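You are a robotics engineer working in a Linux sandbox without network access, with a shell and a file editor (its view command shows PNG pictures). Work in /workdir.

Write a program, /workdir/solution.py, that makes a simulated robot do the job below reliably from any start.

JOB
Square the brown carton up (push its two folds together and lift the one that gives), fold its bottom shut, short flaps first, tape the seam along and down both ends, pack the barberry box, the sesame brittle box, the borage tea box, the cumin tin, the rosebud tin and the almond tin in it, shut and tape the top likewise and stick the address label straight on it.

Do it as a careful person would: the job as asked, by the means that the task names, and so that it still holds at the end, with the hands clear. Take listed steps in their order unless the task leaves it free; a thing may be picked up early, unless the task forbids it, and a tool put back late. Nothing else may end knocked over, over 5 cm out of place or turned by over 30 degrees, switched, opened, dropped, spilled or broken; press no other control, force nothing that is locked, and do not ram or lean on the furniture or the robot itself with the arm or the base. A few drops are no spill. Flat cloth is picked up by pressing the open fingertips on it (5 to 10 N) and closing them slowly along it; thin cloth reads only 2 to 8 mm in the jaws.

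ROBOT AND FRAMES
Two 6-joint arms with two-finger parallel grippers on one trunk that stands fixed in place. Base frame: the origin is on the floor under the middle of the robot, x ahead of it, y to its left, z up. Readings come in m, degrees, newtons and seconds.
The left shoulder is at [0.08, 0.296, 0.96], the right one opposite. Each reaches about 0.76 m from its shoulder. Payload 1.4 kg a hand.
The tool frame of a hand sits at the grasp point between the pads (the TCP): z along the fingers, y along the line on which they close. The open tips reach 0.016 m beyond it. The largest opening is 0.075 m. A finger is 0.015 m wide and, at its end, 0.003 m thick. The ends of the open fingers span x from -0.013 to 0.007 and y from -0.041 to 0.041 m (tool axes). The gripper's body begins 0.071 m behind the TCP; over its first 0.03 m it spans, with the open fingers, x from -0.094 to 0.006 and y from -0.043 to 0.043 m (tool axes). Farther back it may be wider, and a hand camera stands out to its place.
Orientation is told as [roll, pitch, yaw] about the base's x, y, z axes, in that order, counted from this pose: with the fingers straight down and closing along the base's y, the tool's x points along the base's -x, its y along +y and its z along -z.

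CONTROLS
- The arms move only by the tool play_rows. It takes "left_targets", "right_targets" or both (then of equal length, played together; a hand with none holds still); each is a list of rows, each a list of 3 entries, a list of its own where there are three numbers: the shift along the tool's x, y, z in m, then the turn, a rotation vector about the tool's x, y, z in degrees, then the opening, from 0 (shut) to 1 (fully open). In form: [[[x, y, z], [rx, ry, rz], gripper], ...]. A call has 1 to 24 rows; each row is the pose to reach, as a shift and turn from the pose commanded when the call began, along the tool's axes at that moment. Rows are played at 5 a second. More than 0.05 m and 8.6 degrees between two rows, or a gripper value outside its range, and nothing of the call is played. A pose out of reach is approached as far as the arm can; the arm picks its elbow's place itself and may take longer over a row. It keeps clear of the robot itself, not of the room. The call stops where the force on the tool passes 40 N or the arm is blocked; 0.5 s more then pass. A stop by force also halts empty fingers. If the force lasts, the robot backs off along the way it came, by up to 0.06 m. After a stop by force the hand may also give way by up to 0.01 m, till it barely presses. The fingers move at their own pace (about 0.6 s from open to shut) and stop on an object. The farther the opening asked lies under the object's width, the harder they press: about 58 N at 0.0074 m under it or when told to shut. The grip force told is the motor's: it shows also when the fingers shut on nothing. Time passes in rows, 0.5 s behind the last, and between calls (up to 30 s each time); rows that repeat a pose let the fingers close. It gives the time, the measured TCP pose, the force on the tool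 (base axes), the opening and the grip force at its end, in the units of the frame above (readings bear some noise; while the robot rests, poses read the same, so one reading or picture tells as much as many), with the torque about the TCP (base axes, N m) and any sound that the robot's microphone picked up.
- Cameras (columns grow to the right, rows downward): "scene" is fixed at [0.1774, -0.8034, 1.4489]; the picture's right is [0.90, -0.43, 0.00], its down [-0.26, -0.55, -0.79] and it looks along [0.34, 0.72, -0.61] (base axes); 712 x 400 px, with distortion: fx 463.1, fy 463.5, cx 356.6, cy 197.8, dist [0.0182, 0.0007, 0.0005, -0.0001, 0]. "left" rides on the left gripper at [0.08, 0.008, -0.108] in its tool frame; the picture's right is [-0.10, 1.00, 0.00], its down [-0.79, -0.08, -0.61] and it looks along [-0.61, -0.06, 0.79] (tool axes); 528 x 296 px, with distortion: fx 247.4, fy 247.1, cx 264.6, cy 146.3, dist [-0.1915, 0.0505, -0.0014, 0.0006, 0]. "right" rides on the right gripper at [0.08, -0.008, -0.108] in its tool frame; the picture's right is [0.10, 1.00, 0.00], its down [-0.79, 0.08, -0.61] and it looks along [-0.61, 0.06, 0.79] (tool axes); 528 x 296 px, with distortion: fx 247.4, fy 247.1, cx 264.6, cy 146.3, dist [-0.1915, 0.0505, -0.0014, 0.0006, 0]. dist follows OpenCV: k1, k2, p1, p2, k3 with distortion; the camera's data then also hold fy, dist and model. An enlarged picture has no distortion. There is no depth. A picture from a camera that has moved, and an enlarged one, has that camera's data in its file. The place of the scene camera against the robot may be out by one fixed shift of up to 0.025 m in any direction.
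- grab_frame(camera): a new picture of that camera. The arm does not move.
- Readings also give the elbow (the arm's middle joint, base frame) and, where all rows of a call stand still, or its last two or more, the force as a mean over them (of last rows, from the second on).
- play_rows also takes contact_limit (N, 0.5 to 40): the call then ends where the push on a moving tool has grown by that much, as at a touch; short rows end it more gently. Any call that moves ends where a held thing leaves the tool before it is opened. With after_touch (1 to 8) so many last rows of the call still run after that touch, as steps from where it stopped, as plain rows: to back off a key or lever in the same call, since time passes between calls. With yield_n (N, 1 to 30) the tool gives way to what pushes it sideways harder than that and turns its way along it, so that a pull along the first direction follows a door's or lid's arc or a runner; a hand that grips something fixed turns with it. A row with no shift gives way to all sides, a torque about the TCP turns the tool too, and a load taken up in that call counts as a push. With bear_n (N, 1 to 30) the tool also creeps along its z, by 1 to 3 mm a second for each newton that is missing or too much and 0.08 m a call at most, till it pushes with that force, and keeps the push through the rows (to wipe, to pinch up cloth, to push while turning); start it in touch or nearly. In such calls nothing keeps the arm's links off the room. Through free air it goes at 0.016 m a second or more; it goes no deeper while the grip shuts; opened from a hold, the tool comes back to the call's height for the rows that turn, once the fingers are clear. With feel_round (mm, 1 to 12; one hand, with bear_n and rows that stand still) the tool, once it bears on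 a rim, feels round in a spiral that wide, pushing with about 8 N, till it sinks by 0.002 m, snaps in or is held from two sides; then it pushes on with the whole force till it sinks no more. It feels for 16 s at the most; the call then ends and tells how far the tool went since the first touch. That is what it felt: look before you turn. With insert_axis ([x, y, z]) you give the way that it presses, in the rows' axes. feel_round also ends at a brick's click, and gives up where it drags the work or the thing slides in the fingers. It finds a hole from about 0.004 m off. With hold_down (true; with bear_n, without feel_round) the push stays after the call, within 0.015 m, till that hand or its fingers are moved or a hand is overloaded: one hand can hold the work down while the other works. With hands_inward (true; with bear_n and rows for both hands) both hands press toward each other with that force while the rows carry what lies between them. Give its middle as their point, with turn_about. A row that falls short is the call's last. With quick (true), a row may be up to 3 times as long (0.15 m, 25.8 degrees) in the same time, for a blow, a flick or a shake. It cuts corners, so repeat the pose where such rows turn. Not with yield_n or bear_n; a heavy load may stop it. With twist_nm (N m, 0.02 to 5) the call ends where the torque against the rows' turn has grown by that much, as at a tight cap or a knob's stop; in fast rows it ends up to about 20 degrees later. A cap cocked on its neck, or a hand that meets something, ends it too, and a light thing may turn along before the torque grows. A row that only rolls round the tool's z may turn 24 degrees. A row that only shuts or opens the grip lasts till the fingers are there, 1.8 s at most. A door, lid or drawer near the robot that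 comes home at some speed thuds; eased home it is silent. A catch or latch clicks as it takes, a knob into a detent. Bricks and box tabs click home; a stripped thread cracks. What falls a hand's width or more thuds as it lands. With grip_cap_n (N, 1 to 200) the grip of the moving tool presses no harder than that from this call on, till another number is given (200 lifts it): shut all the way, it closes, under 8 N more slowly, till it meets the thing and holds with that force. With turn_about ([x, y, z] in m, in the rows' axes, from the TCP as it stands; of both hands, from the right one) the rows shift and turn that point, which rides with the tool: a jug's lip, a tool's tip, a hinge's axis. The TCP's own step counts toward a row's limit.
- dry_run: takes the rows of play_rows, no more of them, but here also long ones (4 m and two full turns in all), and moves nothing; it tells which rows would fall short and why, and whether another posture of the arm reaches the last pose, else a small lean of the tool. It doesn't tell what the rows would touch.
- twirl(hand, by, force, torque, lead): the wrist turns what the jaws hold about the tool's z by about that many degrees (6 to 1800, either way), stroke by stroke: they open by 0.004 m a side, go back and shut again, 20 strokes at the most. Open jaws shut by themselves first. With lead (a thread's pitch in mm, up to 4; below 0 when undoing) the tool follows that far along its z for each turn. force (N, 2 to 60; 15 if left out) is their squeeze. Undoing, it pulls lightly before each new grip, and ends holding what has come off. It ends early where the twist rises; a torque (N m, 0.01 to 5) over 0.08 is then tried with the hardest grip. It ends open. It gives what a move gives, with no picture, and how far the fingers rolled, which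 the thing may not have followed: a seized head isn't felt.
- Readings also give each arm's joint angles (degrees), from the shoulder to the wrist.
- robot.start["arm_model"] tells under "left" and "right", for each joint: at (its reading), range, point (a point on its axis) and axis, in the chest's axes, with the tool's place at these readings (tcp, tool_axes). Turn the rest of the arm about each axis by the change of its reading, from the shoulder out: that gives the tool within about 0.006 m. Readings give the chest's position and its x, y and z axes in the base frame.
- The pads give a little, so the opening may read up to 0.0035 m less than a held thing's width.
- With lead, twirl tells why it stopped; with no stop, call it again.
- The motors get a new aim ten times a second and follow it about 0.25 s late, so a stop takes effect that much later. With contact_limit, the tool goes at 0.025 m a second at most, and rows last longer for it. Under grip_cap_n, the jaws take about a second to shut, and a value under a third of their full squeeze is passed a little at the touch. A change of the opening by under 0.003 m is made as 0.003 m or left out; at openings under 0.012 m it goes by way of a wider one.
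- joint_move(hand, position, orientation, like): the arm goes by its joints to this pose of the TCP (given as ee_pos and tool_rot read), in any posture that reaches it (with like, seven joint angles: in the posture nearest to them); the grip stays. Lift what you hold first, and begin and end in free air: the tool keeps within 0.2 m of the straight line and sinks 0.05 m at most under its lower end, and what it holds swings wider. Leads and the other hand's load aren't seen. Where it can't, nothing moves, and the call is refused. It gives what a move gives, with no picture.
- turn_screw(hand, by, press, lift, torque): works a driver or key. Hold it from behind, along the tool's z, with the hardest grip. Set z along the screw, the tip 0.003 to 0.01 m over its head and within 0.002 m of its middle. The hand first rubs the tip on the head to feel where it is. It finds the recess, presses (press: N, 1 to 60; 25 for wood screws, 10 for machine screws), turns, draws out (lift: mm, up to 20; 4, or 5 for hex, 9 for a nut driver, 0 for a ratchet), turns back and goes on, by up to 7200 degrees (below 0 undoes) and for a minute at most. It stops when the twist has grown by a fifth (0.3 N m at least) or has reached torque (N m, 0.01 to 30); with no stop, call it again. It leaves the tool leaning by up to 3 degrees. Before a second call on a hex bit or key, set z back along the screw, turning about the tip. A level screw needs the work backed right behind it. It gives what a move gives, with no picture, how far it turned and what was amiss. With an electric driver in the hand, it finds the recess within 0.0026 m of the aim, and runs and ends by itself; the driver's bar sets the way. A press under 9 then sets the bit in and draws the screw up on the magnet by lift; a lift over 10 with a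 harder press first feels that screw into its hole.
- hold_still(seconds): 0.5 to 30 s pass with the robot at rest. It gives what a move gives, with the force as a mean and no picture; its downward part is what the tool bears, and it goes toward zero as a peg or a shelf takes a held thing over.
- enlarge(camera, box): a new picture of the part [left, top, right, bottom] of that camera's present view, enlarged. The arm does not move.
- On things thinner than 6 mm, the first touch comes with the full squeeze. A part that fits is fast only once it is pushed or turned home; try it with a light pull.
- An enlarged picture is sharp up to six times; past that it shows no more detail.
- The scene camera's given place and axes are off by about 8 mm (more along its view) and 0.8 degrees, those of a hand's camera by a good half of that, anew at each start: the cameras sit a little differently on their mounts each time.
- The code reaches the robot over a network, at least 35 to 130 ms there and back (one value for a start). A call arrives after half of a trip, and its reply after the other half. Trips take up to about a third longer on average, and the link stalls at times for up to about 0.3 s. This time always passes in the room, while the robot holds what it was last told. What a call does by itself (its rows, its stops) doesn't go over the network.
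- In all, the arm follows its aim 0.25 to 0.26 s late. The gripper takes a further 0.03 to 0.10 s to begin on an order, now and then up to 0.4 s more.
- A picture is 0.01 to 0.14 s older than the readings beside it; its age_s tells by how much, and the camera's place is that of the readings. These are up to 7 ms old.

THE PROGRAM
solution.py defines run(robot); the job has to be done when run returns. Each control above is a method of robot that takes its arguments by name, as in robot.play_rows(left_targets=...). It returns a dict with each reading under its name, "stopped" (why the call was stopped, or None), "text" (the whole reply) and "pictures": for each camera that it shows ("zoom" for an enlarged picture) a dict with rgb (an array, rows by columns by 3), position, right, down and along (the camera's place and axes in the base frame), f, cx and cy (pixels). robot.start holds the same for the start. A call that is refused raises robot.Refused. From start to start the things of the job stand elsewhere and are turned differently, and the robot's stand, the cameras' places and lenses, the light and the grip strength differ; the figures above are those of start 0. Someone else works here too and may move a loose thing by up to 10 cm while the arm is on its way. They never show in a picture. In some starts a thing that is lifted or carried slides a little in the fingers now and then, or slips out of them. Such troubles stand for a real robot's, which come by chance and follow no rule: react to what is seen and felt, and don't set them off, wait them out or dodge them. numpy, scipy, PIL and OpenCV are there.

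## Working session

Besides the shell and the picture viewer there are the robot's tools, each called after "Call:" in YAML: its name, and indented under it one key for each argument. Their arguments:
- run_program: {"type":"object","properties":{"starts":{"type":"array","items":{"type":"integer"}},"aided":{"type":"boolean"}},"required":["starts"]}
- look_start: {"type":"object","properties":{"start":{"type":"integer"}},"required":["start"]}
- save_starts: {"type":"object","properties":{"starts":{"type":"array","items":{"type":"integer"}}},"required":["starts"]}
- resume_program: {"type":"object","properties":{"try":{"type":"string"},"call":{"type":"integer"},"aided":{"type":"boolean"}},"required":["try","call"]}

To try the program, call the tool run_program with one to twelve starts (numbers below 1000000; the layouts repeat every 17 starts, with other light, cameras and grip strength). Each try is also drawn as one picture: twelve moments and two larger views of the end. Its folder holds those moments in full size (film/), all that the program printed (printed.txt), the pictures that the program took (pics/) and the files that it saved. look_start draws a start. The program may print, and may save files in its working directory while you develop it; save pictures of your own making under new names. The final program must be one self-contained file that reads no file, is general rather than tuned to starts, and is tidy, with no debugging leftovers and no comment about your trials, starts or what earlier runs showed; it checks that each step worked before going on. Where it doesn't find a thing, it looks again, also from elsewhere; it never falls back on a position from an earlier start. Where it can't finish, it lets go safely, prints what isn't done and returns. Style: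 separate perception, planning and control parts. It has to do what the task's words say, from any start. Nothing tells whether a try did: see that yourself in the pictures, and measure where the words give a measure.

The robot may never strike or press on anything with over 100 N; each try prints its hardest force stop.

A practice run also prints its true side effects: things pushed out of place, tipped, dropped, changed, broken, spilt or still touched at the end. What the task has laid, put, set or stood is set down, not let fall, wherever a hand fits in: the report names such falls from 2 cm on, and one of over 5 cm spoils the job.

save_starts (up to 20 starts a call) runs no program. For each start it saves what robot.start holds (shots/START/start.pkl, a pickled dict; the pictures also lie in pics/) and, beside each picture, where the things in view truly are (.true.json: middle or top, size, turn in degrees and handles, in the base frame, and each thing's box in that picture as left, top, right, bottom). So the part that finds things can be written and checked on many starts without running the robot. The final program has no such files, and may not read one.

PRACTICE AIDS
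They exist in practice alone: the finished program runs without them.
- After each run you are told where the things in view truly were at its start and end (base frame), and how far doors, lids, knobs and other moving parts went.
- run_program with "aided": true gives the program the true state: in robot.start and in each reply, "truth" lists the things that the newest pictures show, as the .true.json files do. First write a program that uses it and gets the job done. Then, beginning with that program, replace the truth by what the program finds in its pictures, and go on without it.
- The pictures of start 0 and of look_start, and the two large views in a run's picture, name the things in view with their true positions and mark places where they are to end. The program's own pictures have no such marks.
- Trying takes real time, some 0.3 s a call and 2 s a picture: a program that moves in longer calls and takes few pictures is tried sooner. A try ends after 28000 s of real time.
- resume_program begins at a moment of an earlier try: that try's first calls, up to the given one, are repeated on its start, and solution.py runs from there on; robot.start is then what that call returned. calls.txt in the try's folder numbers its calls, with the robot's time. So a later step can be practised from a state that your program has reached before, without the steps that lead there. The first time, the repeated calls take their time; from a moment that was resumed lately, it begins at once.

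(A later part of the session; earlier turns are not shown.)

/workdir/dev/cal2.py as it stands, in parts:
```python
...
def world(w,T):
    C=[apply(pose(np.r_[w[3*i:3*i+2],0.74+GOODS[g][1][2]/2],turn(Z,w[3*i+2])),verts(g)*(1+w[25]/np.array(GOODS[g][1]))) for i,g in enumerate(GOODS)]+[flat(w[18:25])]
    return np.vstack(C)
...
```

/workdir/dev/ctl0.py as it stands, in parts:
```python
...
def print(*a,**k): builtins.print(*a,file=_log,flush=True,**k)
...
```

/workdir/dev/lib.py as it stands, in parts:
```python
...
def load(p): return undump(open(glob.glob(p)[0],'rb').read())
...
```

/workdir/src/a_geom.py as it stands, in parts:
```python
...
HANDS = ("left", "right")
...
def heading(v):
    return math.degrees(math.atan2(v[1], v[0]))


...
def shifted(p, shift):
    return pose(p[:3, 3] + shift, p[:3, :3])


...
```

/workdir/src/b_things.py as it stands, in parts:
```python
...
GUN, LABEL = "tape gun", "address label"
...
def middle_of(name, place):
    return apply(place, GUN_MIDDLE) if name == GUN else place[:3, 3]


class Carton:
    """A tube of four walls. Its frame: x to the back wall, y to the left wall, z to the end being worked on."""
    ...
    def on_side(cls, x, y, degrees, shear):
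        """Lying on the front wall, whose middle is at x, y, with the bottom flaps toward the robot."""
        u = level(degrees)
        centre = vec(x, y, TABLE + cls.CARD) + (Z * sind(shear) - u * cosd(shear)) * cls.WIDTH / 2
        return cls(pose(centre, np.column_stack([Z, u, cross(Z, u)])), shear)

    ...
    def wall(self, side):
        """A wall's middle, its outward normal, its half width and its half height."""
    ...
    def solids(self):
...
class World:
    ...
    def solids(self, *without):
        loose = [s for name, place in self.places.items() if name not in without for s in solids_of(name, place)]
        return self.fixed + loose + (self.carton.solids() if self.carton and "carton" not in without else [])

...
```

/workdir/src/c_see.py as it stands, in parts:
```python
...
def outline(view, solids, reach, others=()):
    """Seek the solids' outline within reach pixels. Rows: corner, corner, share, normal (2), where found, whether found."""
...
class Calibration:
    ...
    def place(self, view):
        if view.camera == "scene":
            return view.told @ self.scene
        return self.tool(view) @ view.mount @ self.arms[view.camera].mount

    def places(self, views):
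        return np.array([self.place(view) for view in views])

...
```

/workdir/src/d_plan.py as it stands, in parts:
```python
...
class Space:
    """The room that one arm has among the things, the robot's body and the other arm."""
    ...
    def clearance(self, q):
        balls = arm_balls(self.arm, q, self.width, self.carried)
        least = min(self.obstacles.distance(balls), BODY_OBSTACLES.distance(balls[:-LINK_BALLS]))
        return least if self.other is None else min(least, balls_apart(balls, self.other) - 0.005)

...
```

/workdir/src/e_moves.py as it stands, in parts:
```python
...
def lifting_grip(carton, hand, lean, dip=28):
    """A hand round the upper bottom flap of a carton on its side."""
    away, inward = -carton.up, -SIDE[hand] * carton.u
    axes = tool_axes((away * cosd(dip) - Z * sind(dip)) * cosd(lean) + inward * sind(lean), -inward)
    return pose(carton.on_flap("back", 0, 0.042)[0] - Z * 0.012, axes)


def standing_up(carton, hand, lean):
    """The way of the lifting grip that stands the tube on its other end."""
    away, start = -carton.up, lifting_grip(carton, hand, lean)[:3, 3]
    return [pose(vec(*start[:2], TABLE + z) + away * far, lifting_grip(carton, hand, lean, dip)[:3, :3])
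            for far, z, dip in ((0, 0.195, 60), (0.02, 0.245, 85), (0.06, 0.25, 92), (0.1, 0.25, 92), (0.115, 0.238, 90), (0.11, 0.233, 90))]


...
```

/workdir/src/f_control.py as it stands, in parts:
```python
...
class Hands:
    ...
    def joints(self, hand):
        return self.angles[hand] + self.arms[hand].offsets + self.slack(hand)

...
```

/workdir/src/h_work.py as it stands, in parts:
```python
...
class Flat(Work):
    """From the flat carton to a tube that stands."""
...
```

```bash
cd /workdir; cat src/f_control.py src/d_plan.py
```

```text
# ======================================================================================
# Control: the two hands, in true poses and wanted forces
# ======================================================================================

FULL_OPENING = 0.075
PARKED = {hand: vec(SIDE[hand] * 50, -20, 110, 60, 0, 0) for hand in HANDS}


class Held:
    """A thing in a hand: its place in the tool frame, and its weight."""

    def __init__(self, name, place, weight=0.0, middle=(0, 0, 0)):
        self.name, self.place, self.weight, self.middle = name, place, weight, apply(place, middle)
        self.balls = balls_of(solids_of(name, place))


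class Hands:
    def __init__(self, robot, world):
        self.robot, self.world = robot, world
        self.arms = {hand: Arm(hand) for hand in HANDS}
        self.held = dict.fromkeys(HANDS)
        self.grip = dict.fromkeys(HANDS, 1.0)
        self.trim = {hand: np.zeros(6) for hand in HANDS}
        self.sense = {hand: np.zeros(6) for hand in HANDS}
        self.ordered, self.aims, self.angles, self.sounds = {}, {}, {}, []
        self.take(robot.start)

    # Readings

    def take(self, reply):
        self.reply = {key: value for key, value in reply.items() if key != "pictures"}
        self.sounds += [line for line in reply.get("text", "").splitlines() if line.startswith("heard")]
        for hand in HANDS:
            q = joints_for(hand, self.read_pose(hand))[0]
            change = q - self.angles.get(hand, q)
            self.sense[hand] = np.where(np.abs(change) > 0.3, np.sign(change), self.sense[hand])
            self.angles[hand] = q

    def read_pose(self, hand):
        return pose(self.reply[hand + "_ee_pos"], from_angles(*self.reply[hand + "_tool_rot"]))

    def slack(self, hand):
        """How far the links are from their readings, but for the fixed offsets."""
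        loads = self.loads(hand, self.aims[hand]) if hand in self.aims else ()
        return self.arms[hand].give(self.angles[hand] + self.arms[hand].offsets, loads) - GEAR_LAG * self.sense[hand]

    def joints(self, hand):
        return self.angles[hand] + self.arms[hand].offsets + self.slack(hand)

    def pose(self, hand):
        return self.arms[hand].pose_at(self.joints(hand))

    def width(self, hand):
        return self.reply[hand + "_grip_width"]

    def loads(self, hand, aim):
        held = self.held[hand]
        return [(aim.force, aim.point)] + ([(Z * held.weight, apply(aim.pose, held.middle))] if held else [])

    def balls(self, hand):
        return arm_balls(self.arms[hand], self.joints(hand), self.width(hand), self.held[hand] and self.held[hand].balls)

    def space(self, hand, *without, width=None, alone=False):
        width = self.width(hand) if width is None else width
        other = None if alone else self.balls(OTHER[hand])
        return Space(self.arms[hand], width, self.world.solids(*without), other, self.held[hand] and self.held[hand].balls)

    # Movements

    def resync(self, hand):
        """Order the hand to where it is, so that the ordered pose is known again."""
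        here = self.read_pose(hand)
        self.ordered[hand], self.trim[hand] = here, np.zeros(6)
        self.aims[hand] = Aim(self.pose(hand))
        try:
            self.take(self.robot.joint_move(hand=hand, position=here[:3, 3].tolist(), orientation=to_angles(here[:3, :3]).tolist()))
        except self.robot.Refused:
            pass

    def play(self, rows, grips=None, **options):
        """Play ordered poses, given as one list for each hand that moves."""
        self.grip.update(grips or {})
        count = max(map(len, rows.values()))
        rows = {hand: poses + poses[-1:] * (count - len(poses)) for hand, poses in rows.items()}
        for first in range(0, count, 24):
            targets = {}
            for hand, poses in rows.items():
                steps = [inverse(self.ordered[hand]) @ p for p in poses[first:first + 24]]
                targets[hand + "_targets"] = [[s[:3, 3].tolist(), turn_vector(s).tolist(), float(self.grip[hand])] for s in steps]
            try:
                self.take(self.robot.play_rows(**targets, **options))
            except self.robot.Refused as refusal:
                raise Trouble(f"a move was refused ({refusal})") from None
            reason = self.reply["stopped"] or next((line for line in self.reply["text"].splitlines() if "short" in line), None)
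            if reason:
                for hand in rows:
                    self.resync(hand)
                raise Trouble(f"a move ended early ({reason})")
            self.ordered.update({hand: poses[first:first + 24][-1] for hand, poses in rows.items()})

    def order(self, hand, aim):
        q = self.arms[hand].order(aim.pose, self.loads(hand, aim)) + self.trim[hand]
        within = np.clip(q, JOINT_LOW + 0.7, JOINT_HIGH - 0.7)
        if np.abs(q - within).max() > 5 or self.arms[hand].joints(aim.pose)[1] < -5:
            raise Trouble(f"the {hand} hand cannot reach where it is needed")
        return arm_frames(hand, within)[1]

    def move(self, step=0.02, grips=None, options=None, **paths):
        """Take each named hand straight through its poses or aims; lists of one length keep in step."""
        paths = {hand: [a if isinstance(a, Aim) else Aim(a) for a in (way if isinstance(way, list) else [way])]
                 for hand, way in paths.items()}
        count = max(map(len, paths.values()))
        orders = {hand: [self.ordered[hand]] + [self.order(hand, aim) for aim in way + way[-1:] * (count - len(way))]
                  for hand, way in paths.items()}
        rows = {hand: [] for hand in paths}
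        for k in range(count):
            gaps = [gap(way[k], way[k + 1]) for way in orders.values()]
            parts = max(1, *[math.ceil(max(far / step, angle / min(7.5, 500 * step))) for far, angle in gaps])
            for hand, way in orders.items():
                rows[hand] += [within_limits(hand, blend(way[k], way[k + 1], (n + 1) / parts)) for n in range(parts)]
        self.aims.update({hand: way[-1] for hand, way in paths.items()})
        self.play(rows, grips, **(options or {}))

    def settle(self, *hands, within=0.0012):
        """Make up for the joints' friction at the present aims, in free air."""
        for _ in range(3):
            off = [hand for hand in hands if np.linalg.norm(self.lag(hand)) > within]
            if not off:
                break
            for hand in off:
                self.trim[hand] += 0.8 * (self.arms[hand].joints(self.aims[hand].pose)[0] - self.joints(hand))
            self.move(**{hand: self.aims[hand] for hand in off})

    def lag(self, hand):
        """From the point of the present aim as it is to where it should be."""
        aim = self.aims[hand]
        return aim.point - apply(self.pose(hand) @ inverse(aim.pose), aim.point)

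    def set_grip(self, squeeze=None, **widths):
        """Open or shut to widths in metres; squeeze caps the grip force."""
        rows = {hand: [self.ordered[hand]] for hand in widths}
        self.play(rows, {hand: min(1.0, width / FULL_OPENING) for hand, width in widths.items()},
                  **({"grip_cap_n": squeeze} if squeeze else {}))
        if squeeze:
            self.play({hand: poses * 3 for hand, poses in rows.items()})

    def travel(self, hand, goal, width=None):
        """Go through free air to a pose or to joint angles, and open to a width on the way."""
        arm = self.arms[hand]
        start, goal = self.joints(hand), goal if goal.ndim == 1 else arm.joints(goal)[0]
        space = self.space(hand, width=max(self.width(hand), width or 0))
        route = space.route(start, goal) or space.route(start, goal, 0.012)
        if route is None:
            raise Trouble(f"the {hand} arm finds no way")
        self.trim[hand], rows = np.zeros(6), [self.ordered[hand]]
        for q in route:
            fine = [self.order(hand, Aim(arm.pose_at(start + (q - start) * share)))
                    for share in np.linspace(0, 1, 3 + int(np.abs(q - start) @ JOINT_REACH / 0.01))]
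            for p, following in zip(fine, fine[1:]):
                far, angle = gap(rows[-1], following)
                if far > (0.025 if self.held[hand] else 0.04) or angle > 7:
                    rows += spaced(rows[-1], p)
            rows += spaced(rows[-1], fine[-1]) + [fine[-1]]
            start = q
        self.aims[hand] = Aim(arm.pose_at(goal))
        self.play({hand: rows[1:]}, None if width is None else {hand: min(1.0, width / FULL_OPENING)})

    def arrive(self, width, step=0.02, **ways):
        """Travel to the first of some poses, go straight on through the others, and settle."""
        for hand, way in ways.items():
            self.travel(hand, way[0], width)
        self.move(step, **{hand: way[1:] for hand, way in ways.items()})
        self.settle(*ways)

    def take_hold(self, what, thickness, squeeze, *hands):
        self.set_grip(squeeze, **dict.fromkeys(hands, 0))
        self.check_hold(what, thickness, *hands)

    def check_hold(self, what, thickness, *hands):
        if any(abs(self.width(hand) - thickness) > min(0.005, thickness * 0.6) for hand in hands):
            raise Trouble(f"the {what} is not in the fingers")

    def park(self, *hands):
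        for hand in hands:
            if np.abs(self.joints(hand) - PARKED[hand]).max() > 3:
                self.travel(hand, PARKED[hand])


def spaced(a, b):
    far, angle = gap(a, b)
    parts = max(1, math.ceil(max(far / 0.045, angle / 8)))
    return [blend(a, b, (n + 1) / parts) for n in range(parts)]


def within_limits(hand, p):
    return arm_frames(hand, np.clip(joints_for(hand, p)[0], JOINT_LOW + 0.7, JOINT_HIGH - 0.7))[1]


# ======================================================================================
# Planning: clearance, routes through free air, places to look from
# ======================================================================================

BODY = [slab((-0.2, -0.45, 0), (0.172, 0.45, 0.89))] + [
    Solid(pose(base), (0.07, 0.07, 0.07), round_=True) for base in ARM_BASE.values()]
JOINT_REACH = np.radians(vec(0.55, 0.55, 0.42, 0.26, 0.2, 0.14))  # metres of movement per degree, at the most
CAMERA_IN_TOOL = vec(0.08, 0, -0.108)


class Obstacles:
    def __init__(self, solids):
        into = np.array([inverse(s.place) for s in solids])
        self.turns, self.shifts = into[:, :3, :3].transpose(0, 2, 1), into[:, None, :3, 3]
        self.halves, self.round = np.array([s.half for s in solids])[:, None], np.array([s.round for s in solids])

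    def distance(self, balls):
        local = np.abs(balls[:, :3] @ self.turns + self.shifts)
        local[self.round, :, 0] = np.hypot(local[self.round, :, 0], local[self.round, :, 1])
        local[self.round, :, 1] = 0
        beyond = local - self.halves
        return np.min(np.sqrt(np.sum(np.maximum(beyond, 0) ** 2, axis=2)) + np.minimum(beyond.max(2), 0) - balls[:, 3])


BODY_OBSTACLES = Obstacles(BODY)


def balls_apart(a, b):
    return np.min(distance.cdist(a[:, :3], b[:, :3]) - a[:, 3:] - b[:, 3])


class Space:
    """The room that one arm has among the things, the robot's body and the other arm."""

    def __init__(self, arm, width, solids, other, carried=None):
        self.arm, self.width, self.other, self.carried = arm, width, other, carried
        self.obstacles = Obstacles(solids)

    def clearance(self, q):
        balls = arm_balls(self.arm, q, self.width, self.carried)
        least = min(self.obstacles.distance(balls), BODY_OBSTACLES.distance(balls[:-LINK_BALLS]))
        return least if self.other is None else min(least, balls_apart(balls, self.other) - 0.005)

    def ease(self, poses, enough=0.02):
        """How comfortably the tool takes these poses: 1 is ample, under 0 is not at all."""
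        joints = [self.arm.joints(p) for p in poses]
        least = min(1.0, min(margin - 1 for _, margin in joints) / 10)
        return least if least < 0 else min(least, min(self.clearance(q) for q, _ in joints) / enough)

    def route(self, start, goal, wanted=0.025):
        """Joint angles to pass through, or None."""
        ends = [(q, min(wanted, self.clearance(q)) - 0.003) for q in (start, goal)]

        def span(a, b):
            return np.abs(a - b) @ JOINT_REACH

        def advance(a, b):
            """The farthest free point from a toward b."""
            length, gone, reached = span(a, b), 0.0, a
            while True:
                q = a + (b - a) * min(1.0, gone / max(length, 1e-9))
                spare = self.clearance(q) - min(wanted, *[least + 0.12 * span(q, end) for end, least in ends])
                if spare < 0:
                    return reached
                if gone >= length:
                    return b
                reached, gone = q, gone + spare + 0.008

        if advance(start, goal) is goal:
            return [goal]
        random = np.random.default_rng(0)
        low, high = JOINT_LOW + self.arm.offsets + 4, JOINT_HIGH + self.arm.offsets - 4
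        trees = [[(start, None)], [(goal, None)]]
        for attempt in range(1500):
            ours, theirs = trees[attempt % 2], trees[1 - attempt % 2]
            around = ours[random.integers(len(ours))][0]
            target = np.clip(around + random.normal(size=6) * vec(20, 20, 20, 25, 25, 25) * random.uniform(0.2, 1.5), low, high)
            if target[2] < 25:
                continue
            near = min(ours, key=lambda node: span(node[0], target))
            q = advance(near[0], target)
            if span(q, near[0]) < 0.015:
                continue
            ours.append((q, near))
            near = min(theirs, key=lambda node: span(node[0], q))
            if advance(near[0], q) is q:
                path = branch(ours[-1])[::-1] + branch(near)
                return shortened(path[::-1] if attempt % 2 else path, advance)[1:]
        return None


def branch(node):
    return [] if node is None else [node[0]] + branch(node[1])


def shortened(path, advance):
    result, k = [path[0]], 0
    while k < len(path) - 1:
        k = next((j for j in range(len(path) - 1, k + 1, -1) if advance(path[k], path[j]) is path[j]), k + 1)
        result.append(path[k])
    return result


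class Aim:
    """A true tool pose, and a force to exert there (at the fingertips, unless a point is given)."""

    def __init__(self, p, force=(0, 0, 0), point=None):
        self.pose, self.force, self.point = p, np.asarray(force, float), tips_of(p) if point is None else point


def ease_of(arms, ways, solids, width, enough=0.02, carried=None):
    """Space.ease for the poses of one hand, or of both in step."""
    least = min(Space(arms[hand], width, solids, None, carried).ease(poses, enough) for hand, poses in ways.items())
    if least > 0 and len(ways) == 2:
        balls = [[arm_balls(arms[hand], arms[hand].joints(p)[0], width) for p in ways[hand]] for hand in HANDS]
        least = min(least, min(map(balls_apart, *balls)) / 0.02)
    return least


def best_of(options, score, what, enough=1.0):
    """The first option that scores enough, or else the best one, which has to score over 0."""
    top, choice = 0, None
    for option in options:
        value = score(option)
        if value > top:
            top, choice = value, option
        if top >= enough:
            break
    if choice is None:
        raise Trouble(f"there is no room for {what}")
    return choice


def relaxed(arm, p, wanted=5):
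    """The pose, pitched forward about its TCP as far as the wrist needs."""
    side = level(arm.joints(p)[0][0] + 90)
    for degrees in range(0, 60, 3):
        pitched = turned_about(p, p[:3, 3], side, -degrees)
        if arm.joints(pitched)[1] >= wanted:
            return pitched
    return p


def backed(p, by):
    return shifted(p, -p[:3, 2] * by)


def at_tips(point, axes):
    """The tool pose with the fingertips at a point."""
    return pose(point - axes[:, 2] * 0.016, axes)


def tips_of(p):
    return p[:3, 3] + p[:3, 2] * 0.016


def camera_on(target, sight, range_, roll):
    """The tool pose whose camera sees a target along a line of sight, just past the fingers."""
    axes = tool_axes(sight, level(heading(sight) + 90) * sind(roll) - Z * cosd(roll) - level(heading(sight)) * cosd(roll)) @ turn(Y, 19)
    return pose(target - unit(sight) * range_ - axes @ CAMERA_IN_TOOL, axes)


def viewpoint(space, target, range_, bearing, dip):
    """A free pose to look at a target from, as near as can be to the given bearing and dip."""
    options = []
    for db, dd, dr, roll in itertools.product(range(-60, 61, 15), range(-30, 31, 10), (0, -0.05, 0.05), range(-90, 91, 45)):
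        if 10 <= dip + dd < 90:
            cost = abs(db) / 30 * cosd(dip) + abs(db) / 200 + abs(dd) / 20 + abs(dr) * 12 + abs(roll) / 200
            options.append((cost, level(bearing + db) * cosd(dip + dd) - Z * sind(dip + dd), range_ + dr, roll))
    for _, sight, far, roll in sorted(options, key=lambda option: option[0]):
        p = camera_on(target, sight, far, roll)
        if space.ease([p], 0.05) > 0.5:
            return p
    raise Trouble("there is no place to look from")
```

```bash
cd /workdir; cat src/g_eyes.py; cat dev/lib.py
```

```text
# ======================================================================================
# Looking: taking pictures, and the first survey
# ======================================================================================

# Postures high over the table that show all of it, and move every joint widely.
TOUR = {
    "left": [(32, -34, 157, 21, -50, 94), (23, 10, 151, -77, -53, 81), (-24, -42, 128, 59, 50, 93), (-25, -6, 128, 31, 58, 101),
             (-47, 0, 125, 27, 56, 97), (-46, 22, 108, 68, 71, 44), (-51, 9, 117, 23, 26, 12), (-55, 54, 47, 76, 39, -96),
             (-54, 22, 100, 55, 24, -102), (-34, -51, 124, 67, -9, -101), (-41, -49, 134, 64, 18, -84), (6, -2, 162, -28, -73, -101),
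             (12, 33, 99, 67, -67, -59), (33, 35, 74, 60, -30, 32), (44, 22, 95, 53, -32, 56), (43, -4, 103, 67, -27, 43)],
    "right": [(-39, 22, 85, 77, 27, -34), (-41, 30, 83, 70, 52, -44), (-5, 37, 99, 28, 70, 89), (36, 16, 74, 67, 12, 108),
              (43, 4, 124, -24, -16, 105), (42, -42, 120, 76, -3, 72), (30, -31, 152, 10, 3, -41), (53, -5, 154, 11, -72, -83),
              (21, 15, 111, 51, -60, -78), (49, 33, 103, 57, -73, -66), (43, 10, 87, 77, -42, -70), (7, 30, 86, 51, 38, -83),
              (-38, 2, 151, -41, 72, -107), (-28, 25, 139, -69, 64, -76), (-6, -17, 136, 20, 8, 6), (-13, -47, 120, 74, 42, 58)],
}


def arm_parts(arm, q, width):
    """The corners of the convex parts of an arm."""
    points, tool = arm_frames(arm.hand, q)
    ball = np.vstack([np.eye(3), -np.eye(3), UNIT_BLOCK / math.sqrt(3)]) * 1.1
    wrist = arm_balls(Arm(arm.hand), q, 0)[-LINK_BALLS - len(WRIST_BALLS):-LINK_BALLS]
    camera = apply(tool, [(-0.01, 0, -0.12), (0.092, 0, -0.115)])
    parts = [apply(tool, part) for part in hand_parts(width)]
    parts += [np.vstack([points[k] + ball * 0.045, points[k + 1] + ball * 0.045]) for k in (0, 1)]
    parts += [np.vstack([row[:3] + ball * row[3] for row in wrist] + [apply(tool, (-0.044, 0, -0.09)) + ball * 0.03]),
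              np.vstack([camera[0] + ball * 0.008, camera[1] + ball * 0.008]), camera[1] + ball * 0.025]
    return [apply(arm.stand, part) for part in parts]


class Eyes:
    def __init__(self, hands):
        self.hands, self.calibration, self.white, self.overview = hands, Calibration(), {}, None

    def view(self, camera, box=None):
        robot, hands = self.hands.robot, self.hands
        reply = robot.grab_frame(camera=camera) if box is None else robot.enlarge(camera=camera, box=box)
        view = View(camera, reply["pictures"][camera if box is None else "zoom"])
        view.robot = {hand: (hands.angles[hand] + hands.slack(hand), hands.width(hand)) for hand in HANDS}
        if camera in HANDS:
            view.joints, view.mount = view.robot[camera][0], inverse(hands.read_pose(camera)) @ view.told
        elif box is None:
            self.overview = view
        return self.finish(view)

    def finish(self, view):
        """Set a view's place, screens and colours by what is known now."""
        view.place = self.calibration.place(view)
        parts = []
        for hand, (q, width) in view.robot.items():
            arm = self.calibration.arms[hand]
            parts += arm_parts(arm, q + arm.offsets, width)[:3 if hand == view.camera else None]
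        view.screen(parts)
        if view.classes is None and view.camera in self.white:
            view.develop(self.white[view.camera])
        return view

    def scene_at(self, point, radius):
        """The scene camera's view of what lies round a point, enlarged."""
        whole = self.overview
        whole.place = self.calibration.place(whole)
        middle, half = whole.project(point)[0], radius * whole.focal[0] / max(0.1, whole.local(point)[0, 2])
        half = np.minimum(whole.size * max(half / whole.size[1], 1 / 12), (whole.size - 1) / 2)
        middle = np.clip(middle, half, whole.size - 1 - half)
        return self.view("scene", [int(v) for v in (*(middle - half), *(middle + half))])

    def tour(self):
        views = [self.view("scene")] + [self.scene_at(vec(0.45, y, TABLE), 0.2) for y in (-0.35, 0, 0.35)]
        for hand in HANDS:
            for posture in TOUR[hand]:
                self.hands.travel(hand, vec(*posture), 0)
                views.append(self.view(hand))
            self.hands.park(hand)
        return views

    def adopt(self, calibration, views):
        self.calibration = calibration
        self.hands.arms = calibration.arms
        for view in views:
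            self.finish(view)

    def survey(self, views):
        """Calibrate on the tour's views and fill the world with what they show."""
        world, matches = self.hands.world, Matches(views)
        self.adopt(self.calibration.by_features(views, matches), views)
        self.white = {camera: table_colour([v for v in views if v.camera == camera]) for camera in HANDS + ("scene",)}
        close = [view for view in map(self.finish, views) if view.camera in HANDS]
        for reaches in ((10, 6), (5, 4, 3), ()):
            world.outline = find_table(close)
            self.find_all(close)
            shapes = [(solids_of(name, place), place[:3, 3]) for name, place in world.places.items()]
            shapes += [(world.carton.solids(), world.carton.centre)] if world.carton else []
            for reach in reaches:
                self.adopt(self.calibration.by_outlines(views, matches, shapes, reach), views)
        world.fixed = [slab((world.outline[:, 0].min() - 0.01, -1, 0), (1.2, 1, TABLE))]
        world.fixed += find_tall_things(matches.points(self.calibration.places(views)), world.outline)

    def find_all(self, views):
        """Look for every thing that is not known yet, and fit the others anew."""
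        world = self.hands.world
        world.carton = find_flat_carton(views, self.free_cells("carton"))
        for name in (GUN, LABEL, *GOODS):
            place = find_thing(name, views, self.free_cells(name), world.solids(name, "carton")[2:], 0.22)
            if place is not None:
                world.places[name] = place

    # Looking again as the work goes on

    def view_from(self, hand, point, range_=0.33, dip=55, swing=0):
        """Take a hand to where it sees a point, and look."""
        bearing = heading(point - ARM_BASE[hand]) + swing
        self.hands.travel(hand, viewpoint(self.hands.space(hand), point, range_, bearing, dip))
        return self.view(hand)

    def spot(self, name, views):
        """Fit a loose thing where it was, or seek it anywhere in the views; whether it was found."""
        world = self.hands.world
        others = world.solids(name)[1:]
        if name in world.places:
            place, fit = fit_thing(name, world.places[name], views, (0.01, 0.01, 8), others, reaches=(0.012, 0.008, 0.005))
            if fit.good(0.7):
                world.places[name] = place
                return True
        place = find_thing(name, views, self.free_cells(name), others, 0.55)
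        if place is not None:
            world.places[name] = place
        return place is not None

    def free_cells(self, name):
        """The cells of the table where a thing may be, which leaves out things of like colour."""
        world = self.hands.world
        area = cells_in(world.outline, -0.02)
        if name in GOODS and GUN in world.places:
            for solid in solids_of(GUN, world.places[GUN])[1:3]:
                area &= ~cells_near(solid.place[:3, 3], solid.half.max() + 0.005)
        if name in GOODS and LABEL in world.places:
            area &= ~cells_near(apply(world.places[LABEL], X * 0.026), 0.08)
        return area

    def seek(self, name, hand):
        """Look for a thing from more and more places."""
        views = []
        last = self.hands.world.places.get(name, pose((0.42, 0.3 * SIDE[hand], TABLE)))
        middle = vec(*middle_of(name, last)[:2], TABLE)
        for who, point, range_, swing in ((hand, middle, 0.3, 0), (hand, middle, 0.36, 40), (hand, middle, 0.36, -40),
                                          (hand, vec(0.45, 0.1 * SIDE[hand], TABLE), 0.4, 0),
                                          (hand, vec(0.45, 0.45 * SIDE[hand], TABLE), 0.4, 0)):
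            views.append(self.view_from(who, point, range_, 65, swing))
            if self.spot(name, views):
                return
        raise Trouble(f"the {name} is not to be seen")

    def fit_carton(self, shape, guess, spread, views):
        """Fit the carton as shape(*values) gives it, from the guess or from places round it."""
        world = self.hands.world
        others = world.solids("carton")[1:]
        best = None
        for step in ((0, 0), (0.04, 0), (-0.04, 0), (0, 0.04), (0, -0.04), (0.07, 0.07), (0.07, -0.07), (-0.07, 0.07), (-0.07, -0.07)):
            start = np.array(guess, float)
            start[:2] += step
            fit = Fit(lambda values: shape(*values).solids(), start, spread, views, (0.04, 0.025, 0.015, 0.008, 0.005), others)
            best = fit if best is None or fit.count > best.count else best
            if best.good(0.7):
                break
        if not best.good(0.5):
            raise Trouble("the carton is not as it should be")
        world.carton = shape(*best.values)
        return best

    def views_of_carton(self, *hands, range_=0.36):
        return [self.view_from(hand, self.hands.world.carton.centre, range_) for hand in hands]

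    def carton_on_side(self, views, shear=None, doubt=0.5):
        carton = self.hands.world.carton
        guess = (*carton.wall("front")[0][:2], heading(carton.u), shear or carton.shear)
        return self.fit_carton(Carton.on_side, guess, (0.03, 0.03, 10, doubt), views)

    def carton_standing(self, views, shear=0.1, flaps=(0.1, 0.1, 0.1, 0.1), spread=(0.03, 0.03, 10)):
        """shear and flaps tell by how many degrees these may differ from what is known."""
        carton = self.hands.world.carton
        guess = (*carton.centre[:2], heading(carton.u), carton.shear, *carton.flaps.values())
        return self.fit_carton(lambda x, y, degrees, angle, *angles: Carton.standing(x, y, degrees, angle, angles, carton.foot),
                               guess, (*spread, shear, *flaps), views)
import glob,pickle,sys,os,time
for _f in sorted(glob.glob('/workdir/src/*.py')): exec(compile(open(_f).read(),_f,'exec'))
np.set_printoptions(precision=4,suppress=True,linewidth=170)
exec(open('/workdir/dev/harness.py').read().replace("open('log.txt', 'w')","sys.stdout"))
def log(*a): print(*a)
def load(p): return undump(open(glob.glob(p)[0],'rb').read())
def overlay(v,solids,box=None,size=330,found=True):
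    im=v.rgb.copy(); px=v.project(corners_of(solids)); c=(px.min(0)+px.max(0))/2; h=max(20,(px.max(0)-px.min(0)).max()*.6); k=size/(2*h)
    im=cv2.warpAffine(im,np.array([[k,0,size/2-k*c[0]],[0,k,size/2-k*c[1]]]),(size,size),flags=cv2.INTER_CUBIC)
    f=lambda p:tuple(np.clip((p-c)*k+size/2,-9999,9999).round().astype(int).tolist())
    rows=outline(v,solids,5); C=corners_of(solids)
    for r in rows:
        p=v.project(C[int(r[0])]+(C[int(r[1])]-C[int(r[0])])*r[2])[0]; cv2.circle(im,f(p),1,(0,255,0) if r[6] else (0,255,255),-1)
        if r[6] and found: cv2.line(im,f(p),f(p+r[3:5]*(r[5]-p@r[3:5])),(255,0,255),1)
    return im
def sheet(ims,n=4,name='view/a.png'):
    ims=list(ims); ims+=[ims[0]*0]*(-len(ims)%n); cv2.imwrite(name,np.vstack([np.hstack(ims[i:i+n]) for i in range(0,len(ims),n)])[:,:,::-1])
def true_gun(T):
    g=T['red tape gun']; return lying(*g['centre'][:2],g['yaw']+180*(abs(wrap(g['yaw']))>90),.77)@pose((.1425,-.0515,0))
import json
def truth_of(n):
    T={}
    for f in sorted(glob.glob(f'/workdir/shots/{n}/pics/*.true.json')):
        d=json.load(open(f)); d=d if isinstance(d,list) else next(v for v in d.values() if isinstance(v,list))
        for t in d: T[t['name']]=t
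    return T
PAL=dict(red=(220,30,30),pink=(255,140,200),purple=(150,0,200),blue=(0,80,255),green=(0,160,0),yellow=(230,200,0),orange=(255,130,0),brown=(170,120,60),white=(255,255,255))
def topmap(W,extra=(),balls=(),text='',k=330):
    im=np.full((int(.75*k),int(1.5*k),3),60,np.uint8); f=lambda p:np.column_stack([(.75-p[:,1])*k,(.85-p[:,0])*k]).astype(np.int32)
    cv2.fillConvexPoly(im,f(W.outline),(200,200,180))
    for s in W.solids()[1:]:
        C=s.corners()
        if s.half.max()>.2: C=np.vstack([C[1::2],[a+(b-a)*(TABLE-a[2])/(b[2]-a[2]) for a,b in zip(C[::2],C[1::2])]])
        cv2.fillConvexPoly(im,cv2.convexHull(f(C)),PAL.get(s.colour,(110,110,110)))
    for s in extra: cv2.polylines(im,[cv2.convexHull(f(s.corners()))],True,(0,0,0))
    for B in balls:
        for p in f(B): cv2.circle(im,tuple(p.tolist()),1,(0,90,200),-1)
    for p in f(np.array([(.44,0),*[b[:2] for b in ARM_BASE.values()]])): cv2.drawMarker(im,tuple(p.tolist()),(0,0,0),0,8)
    cv2.putText(im,text,(3,14),0,.5,(255,255,0),1); return im
np.set_printoptions(legacy='1.25')
```

```bash
cd /workdir; cat > /tmp/a1.py <<'E'
exec(open('dev/lib.py').read())
H,E=load('dev/w13.pkl')[:2]; W=H.world
print([ (np.round(s.place[:3,3],2),np.round(s.half,2)) for s in W.fixed])
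W.places={}; 
F=Flat(H,E)
for x in (.44,.47,.5):
  for y in (-.04,0,.06,.12,.18,.24):
    c=Carton.on_side(x,y,90,53); o=[]
    for hand in HANDS:
      for lean in (30,40,50):
        g=lifting_grip(c,hand,lean); way=[shifted(g,c.up*.045+Z*.015),g]+standing_up(c,hand,lean)
        arm=H.arms[hand]; m=[arm.joints(p)[1] for p in way]
        sp=Space(arm,.075,W.solids('carton')[1:],None)
        cl=[sp.clearance(arm.joints(p)[0])*1e3 for p in way]
        o.append(f'{hand[0]}{lean} m{min(m):.0f}@{np.argmin(m)} c{min(cl):.0f}@{np.argmin(cl)}')
    print(x,y,' | '.join(o))
for n in range(17):
    H,E=load(f'dev/w{n}.pkl')[:2]; c=H.world.carton; print(n,np.round(c.wall('front')[0][:2],3),round(heading(c.u)), 'edge',round(H.world.outline[:,0].min(),3), 'gun',np.round(middle_of(GUN,H.world.places[GUN])[:2],2))
E
python3 /tmp/a1.py
```

```text
[(array([0.71, 0.  , 0.37]), array([0.49, 1.  , 0.37])), (array([ 0.78, -0.05,  0.76]), array([0.1 , 0.24, 0.27]))]
0.44 -0.04 l30 m-54@5 c4@0 | l40 m-22@5 c2@0 | l50 m11@6 c2@0 | r30 m-2@0 c-12@0 | r40 m-6@0 c-28@0 | r50 m-7@0 c-33@0
0.44 0 l30 m-31@5 c4@0 | l40 m-1@5 c2@0 | l50 m26@1 c2@0 | r30 m5@0 c4@0 | r40 m0@0 c1@0 | r50 m-2@0 c-10@0
0.44 0.06 l30 m-4@5 c4@0 | l40 m20@5 c2@0 | l50 m18@1 c2@0 | r30 m6@5 c4@0 | r40 m12@0 c2@0 | r50 m8@0 c2@0
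0.44 0.12 l30 m9@5 c4@0 | l40 m12@0 c2@0 | l50 m8@0 c2@0 | r30 m-5@5 c4@0 | r40 m18@5 c2@0 | r50 m19@1 c2@0
0.44 0.18 l30 m5@0 c4@0 | l40 m0@0 c2@0 | l50 m-3@0 c-10@0 | r30 m-34@5 c4@0 | r40 m-4@5 c2@0 | r50 m26@6 c2@0
0.44 0.24 l30 m-6@0 c-26@0 | l40 m-9@0 c-39@0 | l50 m-10@0 c-41@0 | r30 m-68@5 c4@0 | r40 m-35@6 c2@0 | r50 m-3@6 c2@0
0.47 -0.04 l30 m-74@5 c28@0 | l40 m-43@6 c27@0 | l50 m-12@6 c26@1 | r30 m-1@5 c8@0 | r40 m-1@0 c-5@0 | r50 m-1@0 c-7@0
0.47 0 l30 m-53@5 c28@0 | l40 m-23@6 c27@0 | l50 m6@6 c25@1 | r30 m-1@5 c28@0 | r40 m5@0 c21@0 | r50 m3@0 c13@0
0.47 0.06 l30 m-24@5 c28@0 | l40 m2@5 c27@0 | l50 m20@1 c23@1 | r30 m-9@5 c28@0 | r40 m10@5 c27@0 | r50 m12@0 c21@1
0.47 0.12 l30 m-8@5 c28@0 | l40 m13@5 c27@0 | l50 m12@0 c21@1 | r30 m-27@5 c28@0 | r40 m-2@6 c27@0 | r50 m22@1 c22@1
0.47 0.18 l30 m2@5 c28@0 | l40 m5@0 c22@0 | l50 m3@0 c13@0 | r30 m-55@5 c28@0 | r40 m-27@6 c27@0 | r50 m3@6 c24@1
0.47 0.24 l30 m-1@0 c-5@0 | l40 m-4@0 c-15@0 | l50 m-4@0 c-14@0 | r30 m-88@5 c28@0 | r40 m-57@6 c27@0 | r50 m-25@6 c26@1
0.5 -0.04 l30 m-95@5 c42@0 | l40 m-66@6 c44@0 | l50 m-36@6 c36@0 | r30 m-16@5 c30@0 | r40 m-4@5 c20@0 | r50 m4@5 c20@0
0.5 0 l30 m-74@5 c42@0 | l40 m-47@6 c44@0 | l50 m-18@6 c35@0 | r30 m-13@5 c42@0 | r40 m-3@5 c37@1 | r50 m9@0 c34@1
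0.5 0.06 l30 m-47@5 c42@0 | l40 m-22@6 c41@1 | l50 m3@6 c34@0 | r30 m-28@5 c42@0 | r40 m-8@6 c38@1 | r50 m13@6 c34@0
0.5 0.12 l30 m-25@5 c42@0 | l40 m-4@6 c39@1 | l50 m17@0 c34@0 | r30 m-50@5 c42@0 | r40 m-26@6 c41@1 | r50 m-1@6 c34@0
0.5 0.18 l30 m-12@5 c42@0 | l40 m1@5 c37@1 | l50 m8@0 c34@1 | r30 m-78@5 c42@0 | r40 m-50@6 c44@1 | r50 m-22@6 c35@0
0.5 0.24 l30 m-11@5 c19@0 | l40 m-2@5 c12@0 | l50 m3@0 c15@0 | r30 m-109@5 c42@0 | r40 m-79@6 c44@0 | r50 m-49@6 c36@0
0 [0.442 0.062] 92 edge 0.31 gun [ 0.52 -0.26]
1 [0.5   0.018] 90 edge 0.31 gun [ 0.53 -0.35]
2 [0.466 0.068] 92 edge 0.255 gun [ 0.47 -0.26]
3 [0.379 0.019] 102 edge 0.255 gun [ 0.5  -0.34]
4 [0.376 0.09 ] 96 edge 0.17 gun [ 0.37 -0.25]
5 [0.433 0.021] 116 edge 0.26 gun [ 0.49 -0.34]
6 [0.503 0.075] 90 edge 0.31 gun [ 0.53 -0.29]
7 [0.393 0.066] 95 edge 0.235 gun [ 0.5 -0.3]
8 [0.506 0.121] 90 edge 0.315 gun [ 0.54 -0.25]
9 [0.447 0.003] 105 edge 0.315 gun [ 0.57 -0.3 ]
10 [0.423 0.108] 57 edge 0.215 gun [ 0.47 -0.21]
11 [0.454 0.188] 96 edge 0.21 gun [ 0.46 -0.16]
12 [0.504 0.12 ] 90 edge 0.31 gun [ 0.53 -0.25]
13 [0.406 0.083] 89 edge 0.225 gun [ 0.48 -0.29]
14 [ 0.411 -0.03 ] 89 edge 0.22 gun [ 0.44 -0.4 ]
15 [0.463 0.058] 90 edge 0.21 gun [ 0.48 -0.28]
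16 [ 0.473 -0.032] 106 edge 0.31 gun [ 0.57 -0.37]
```

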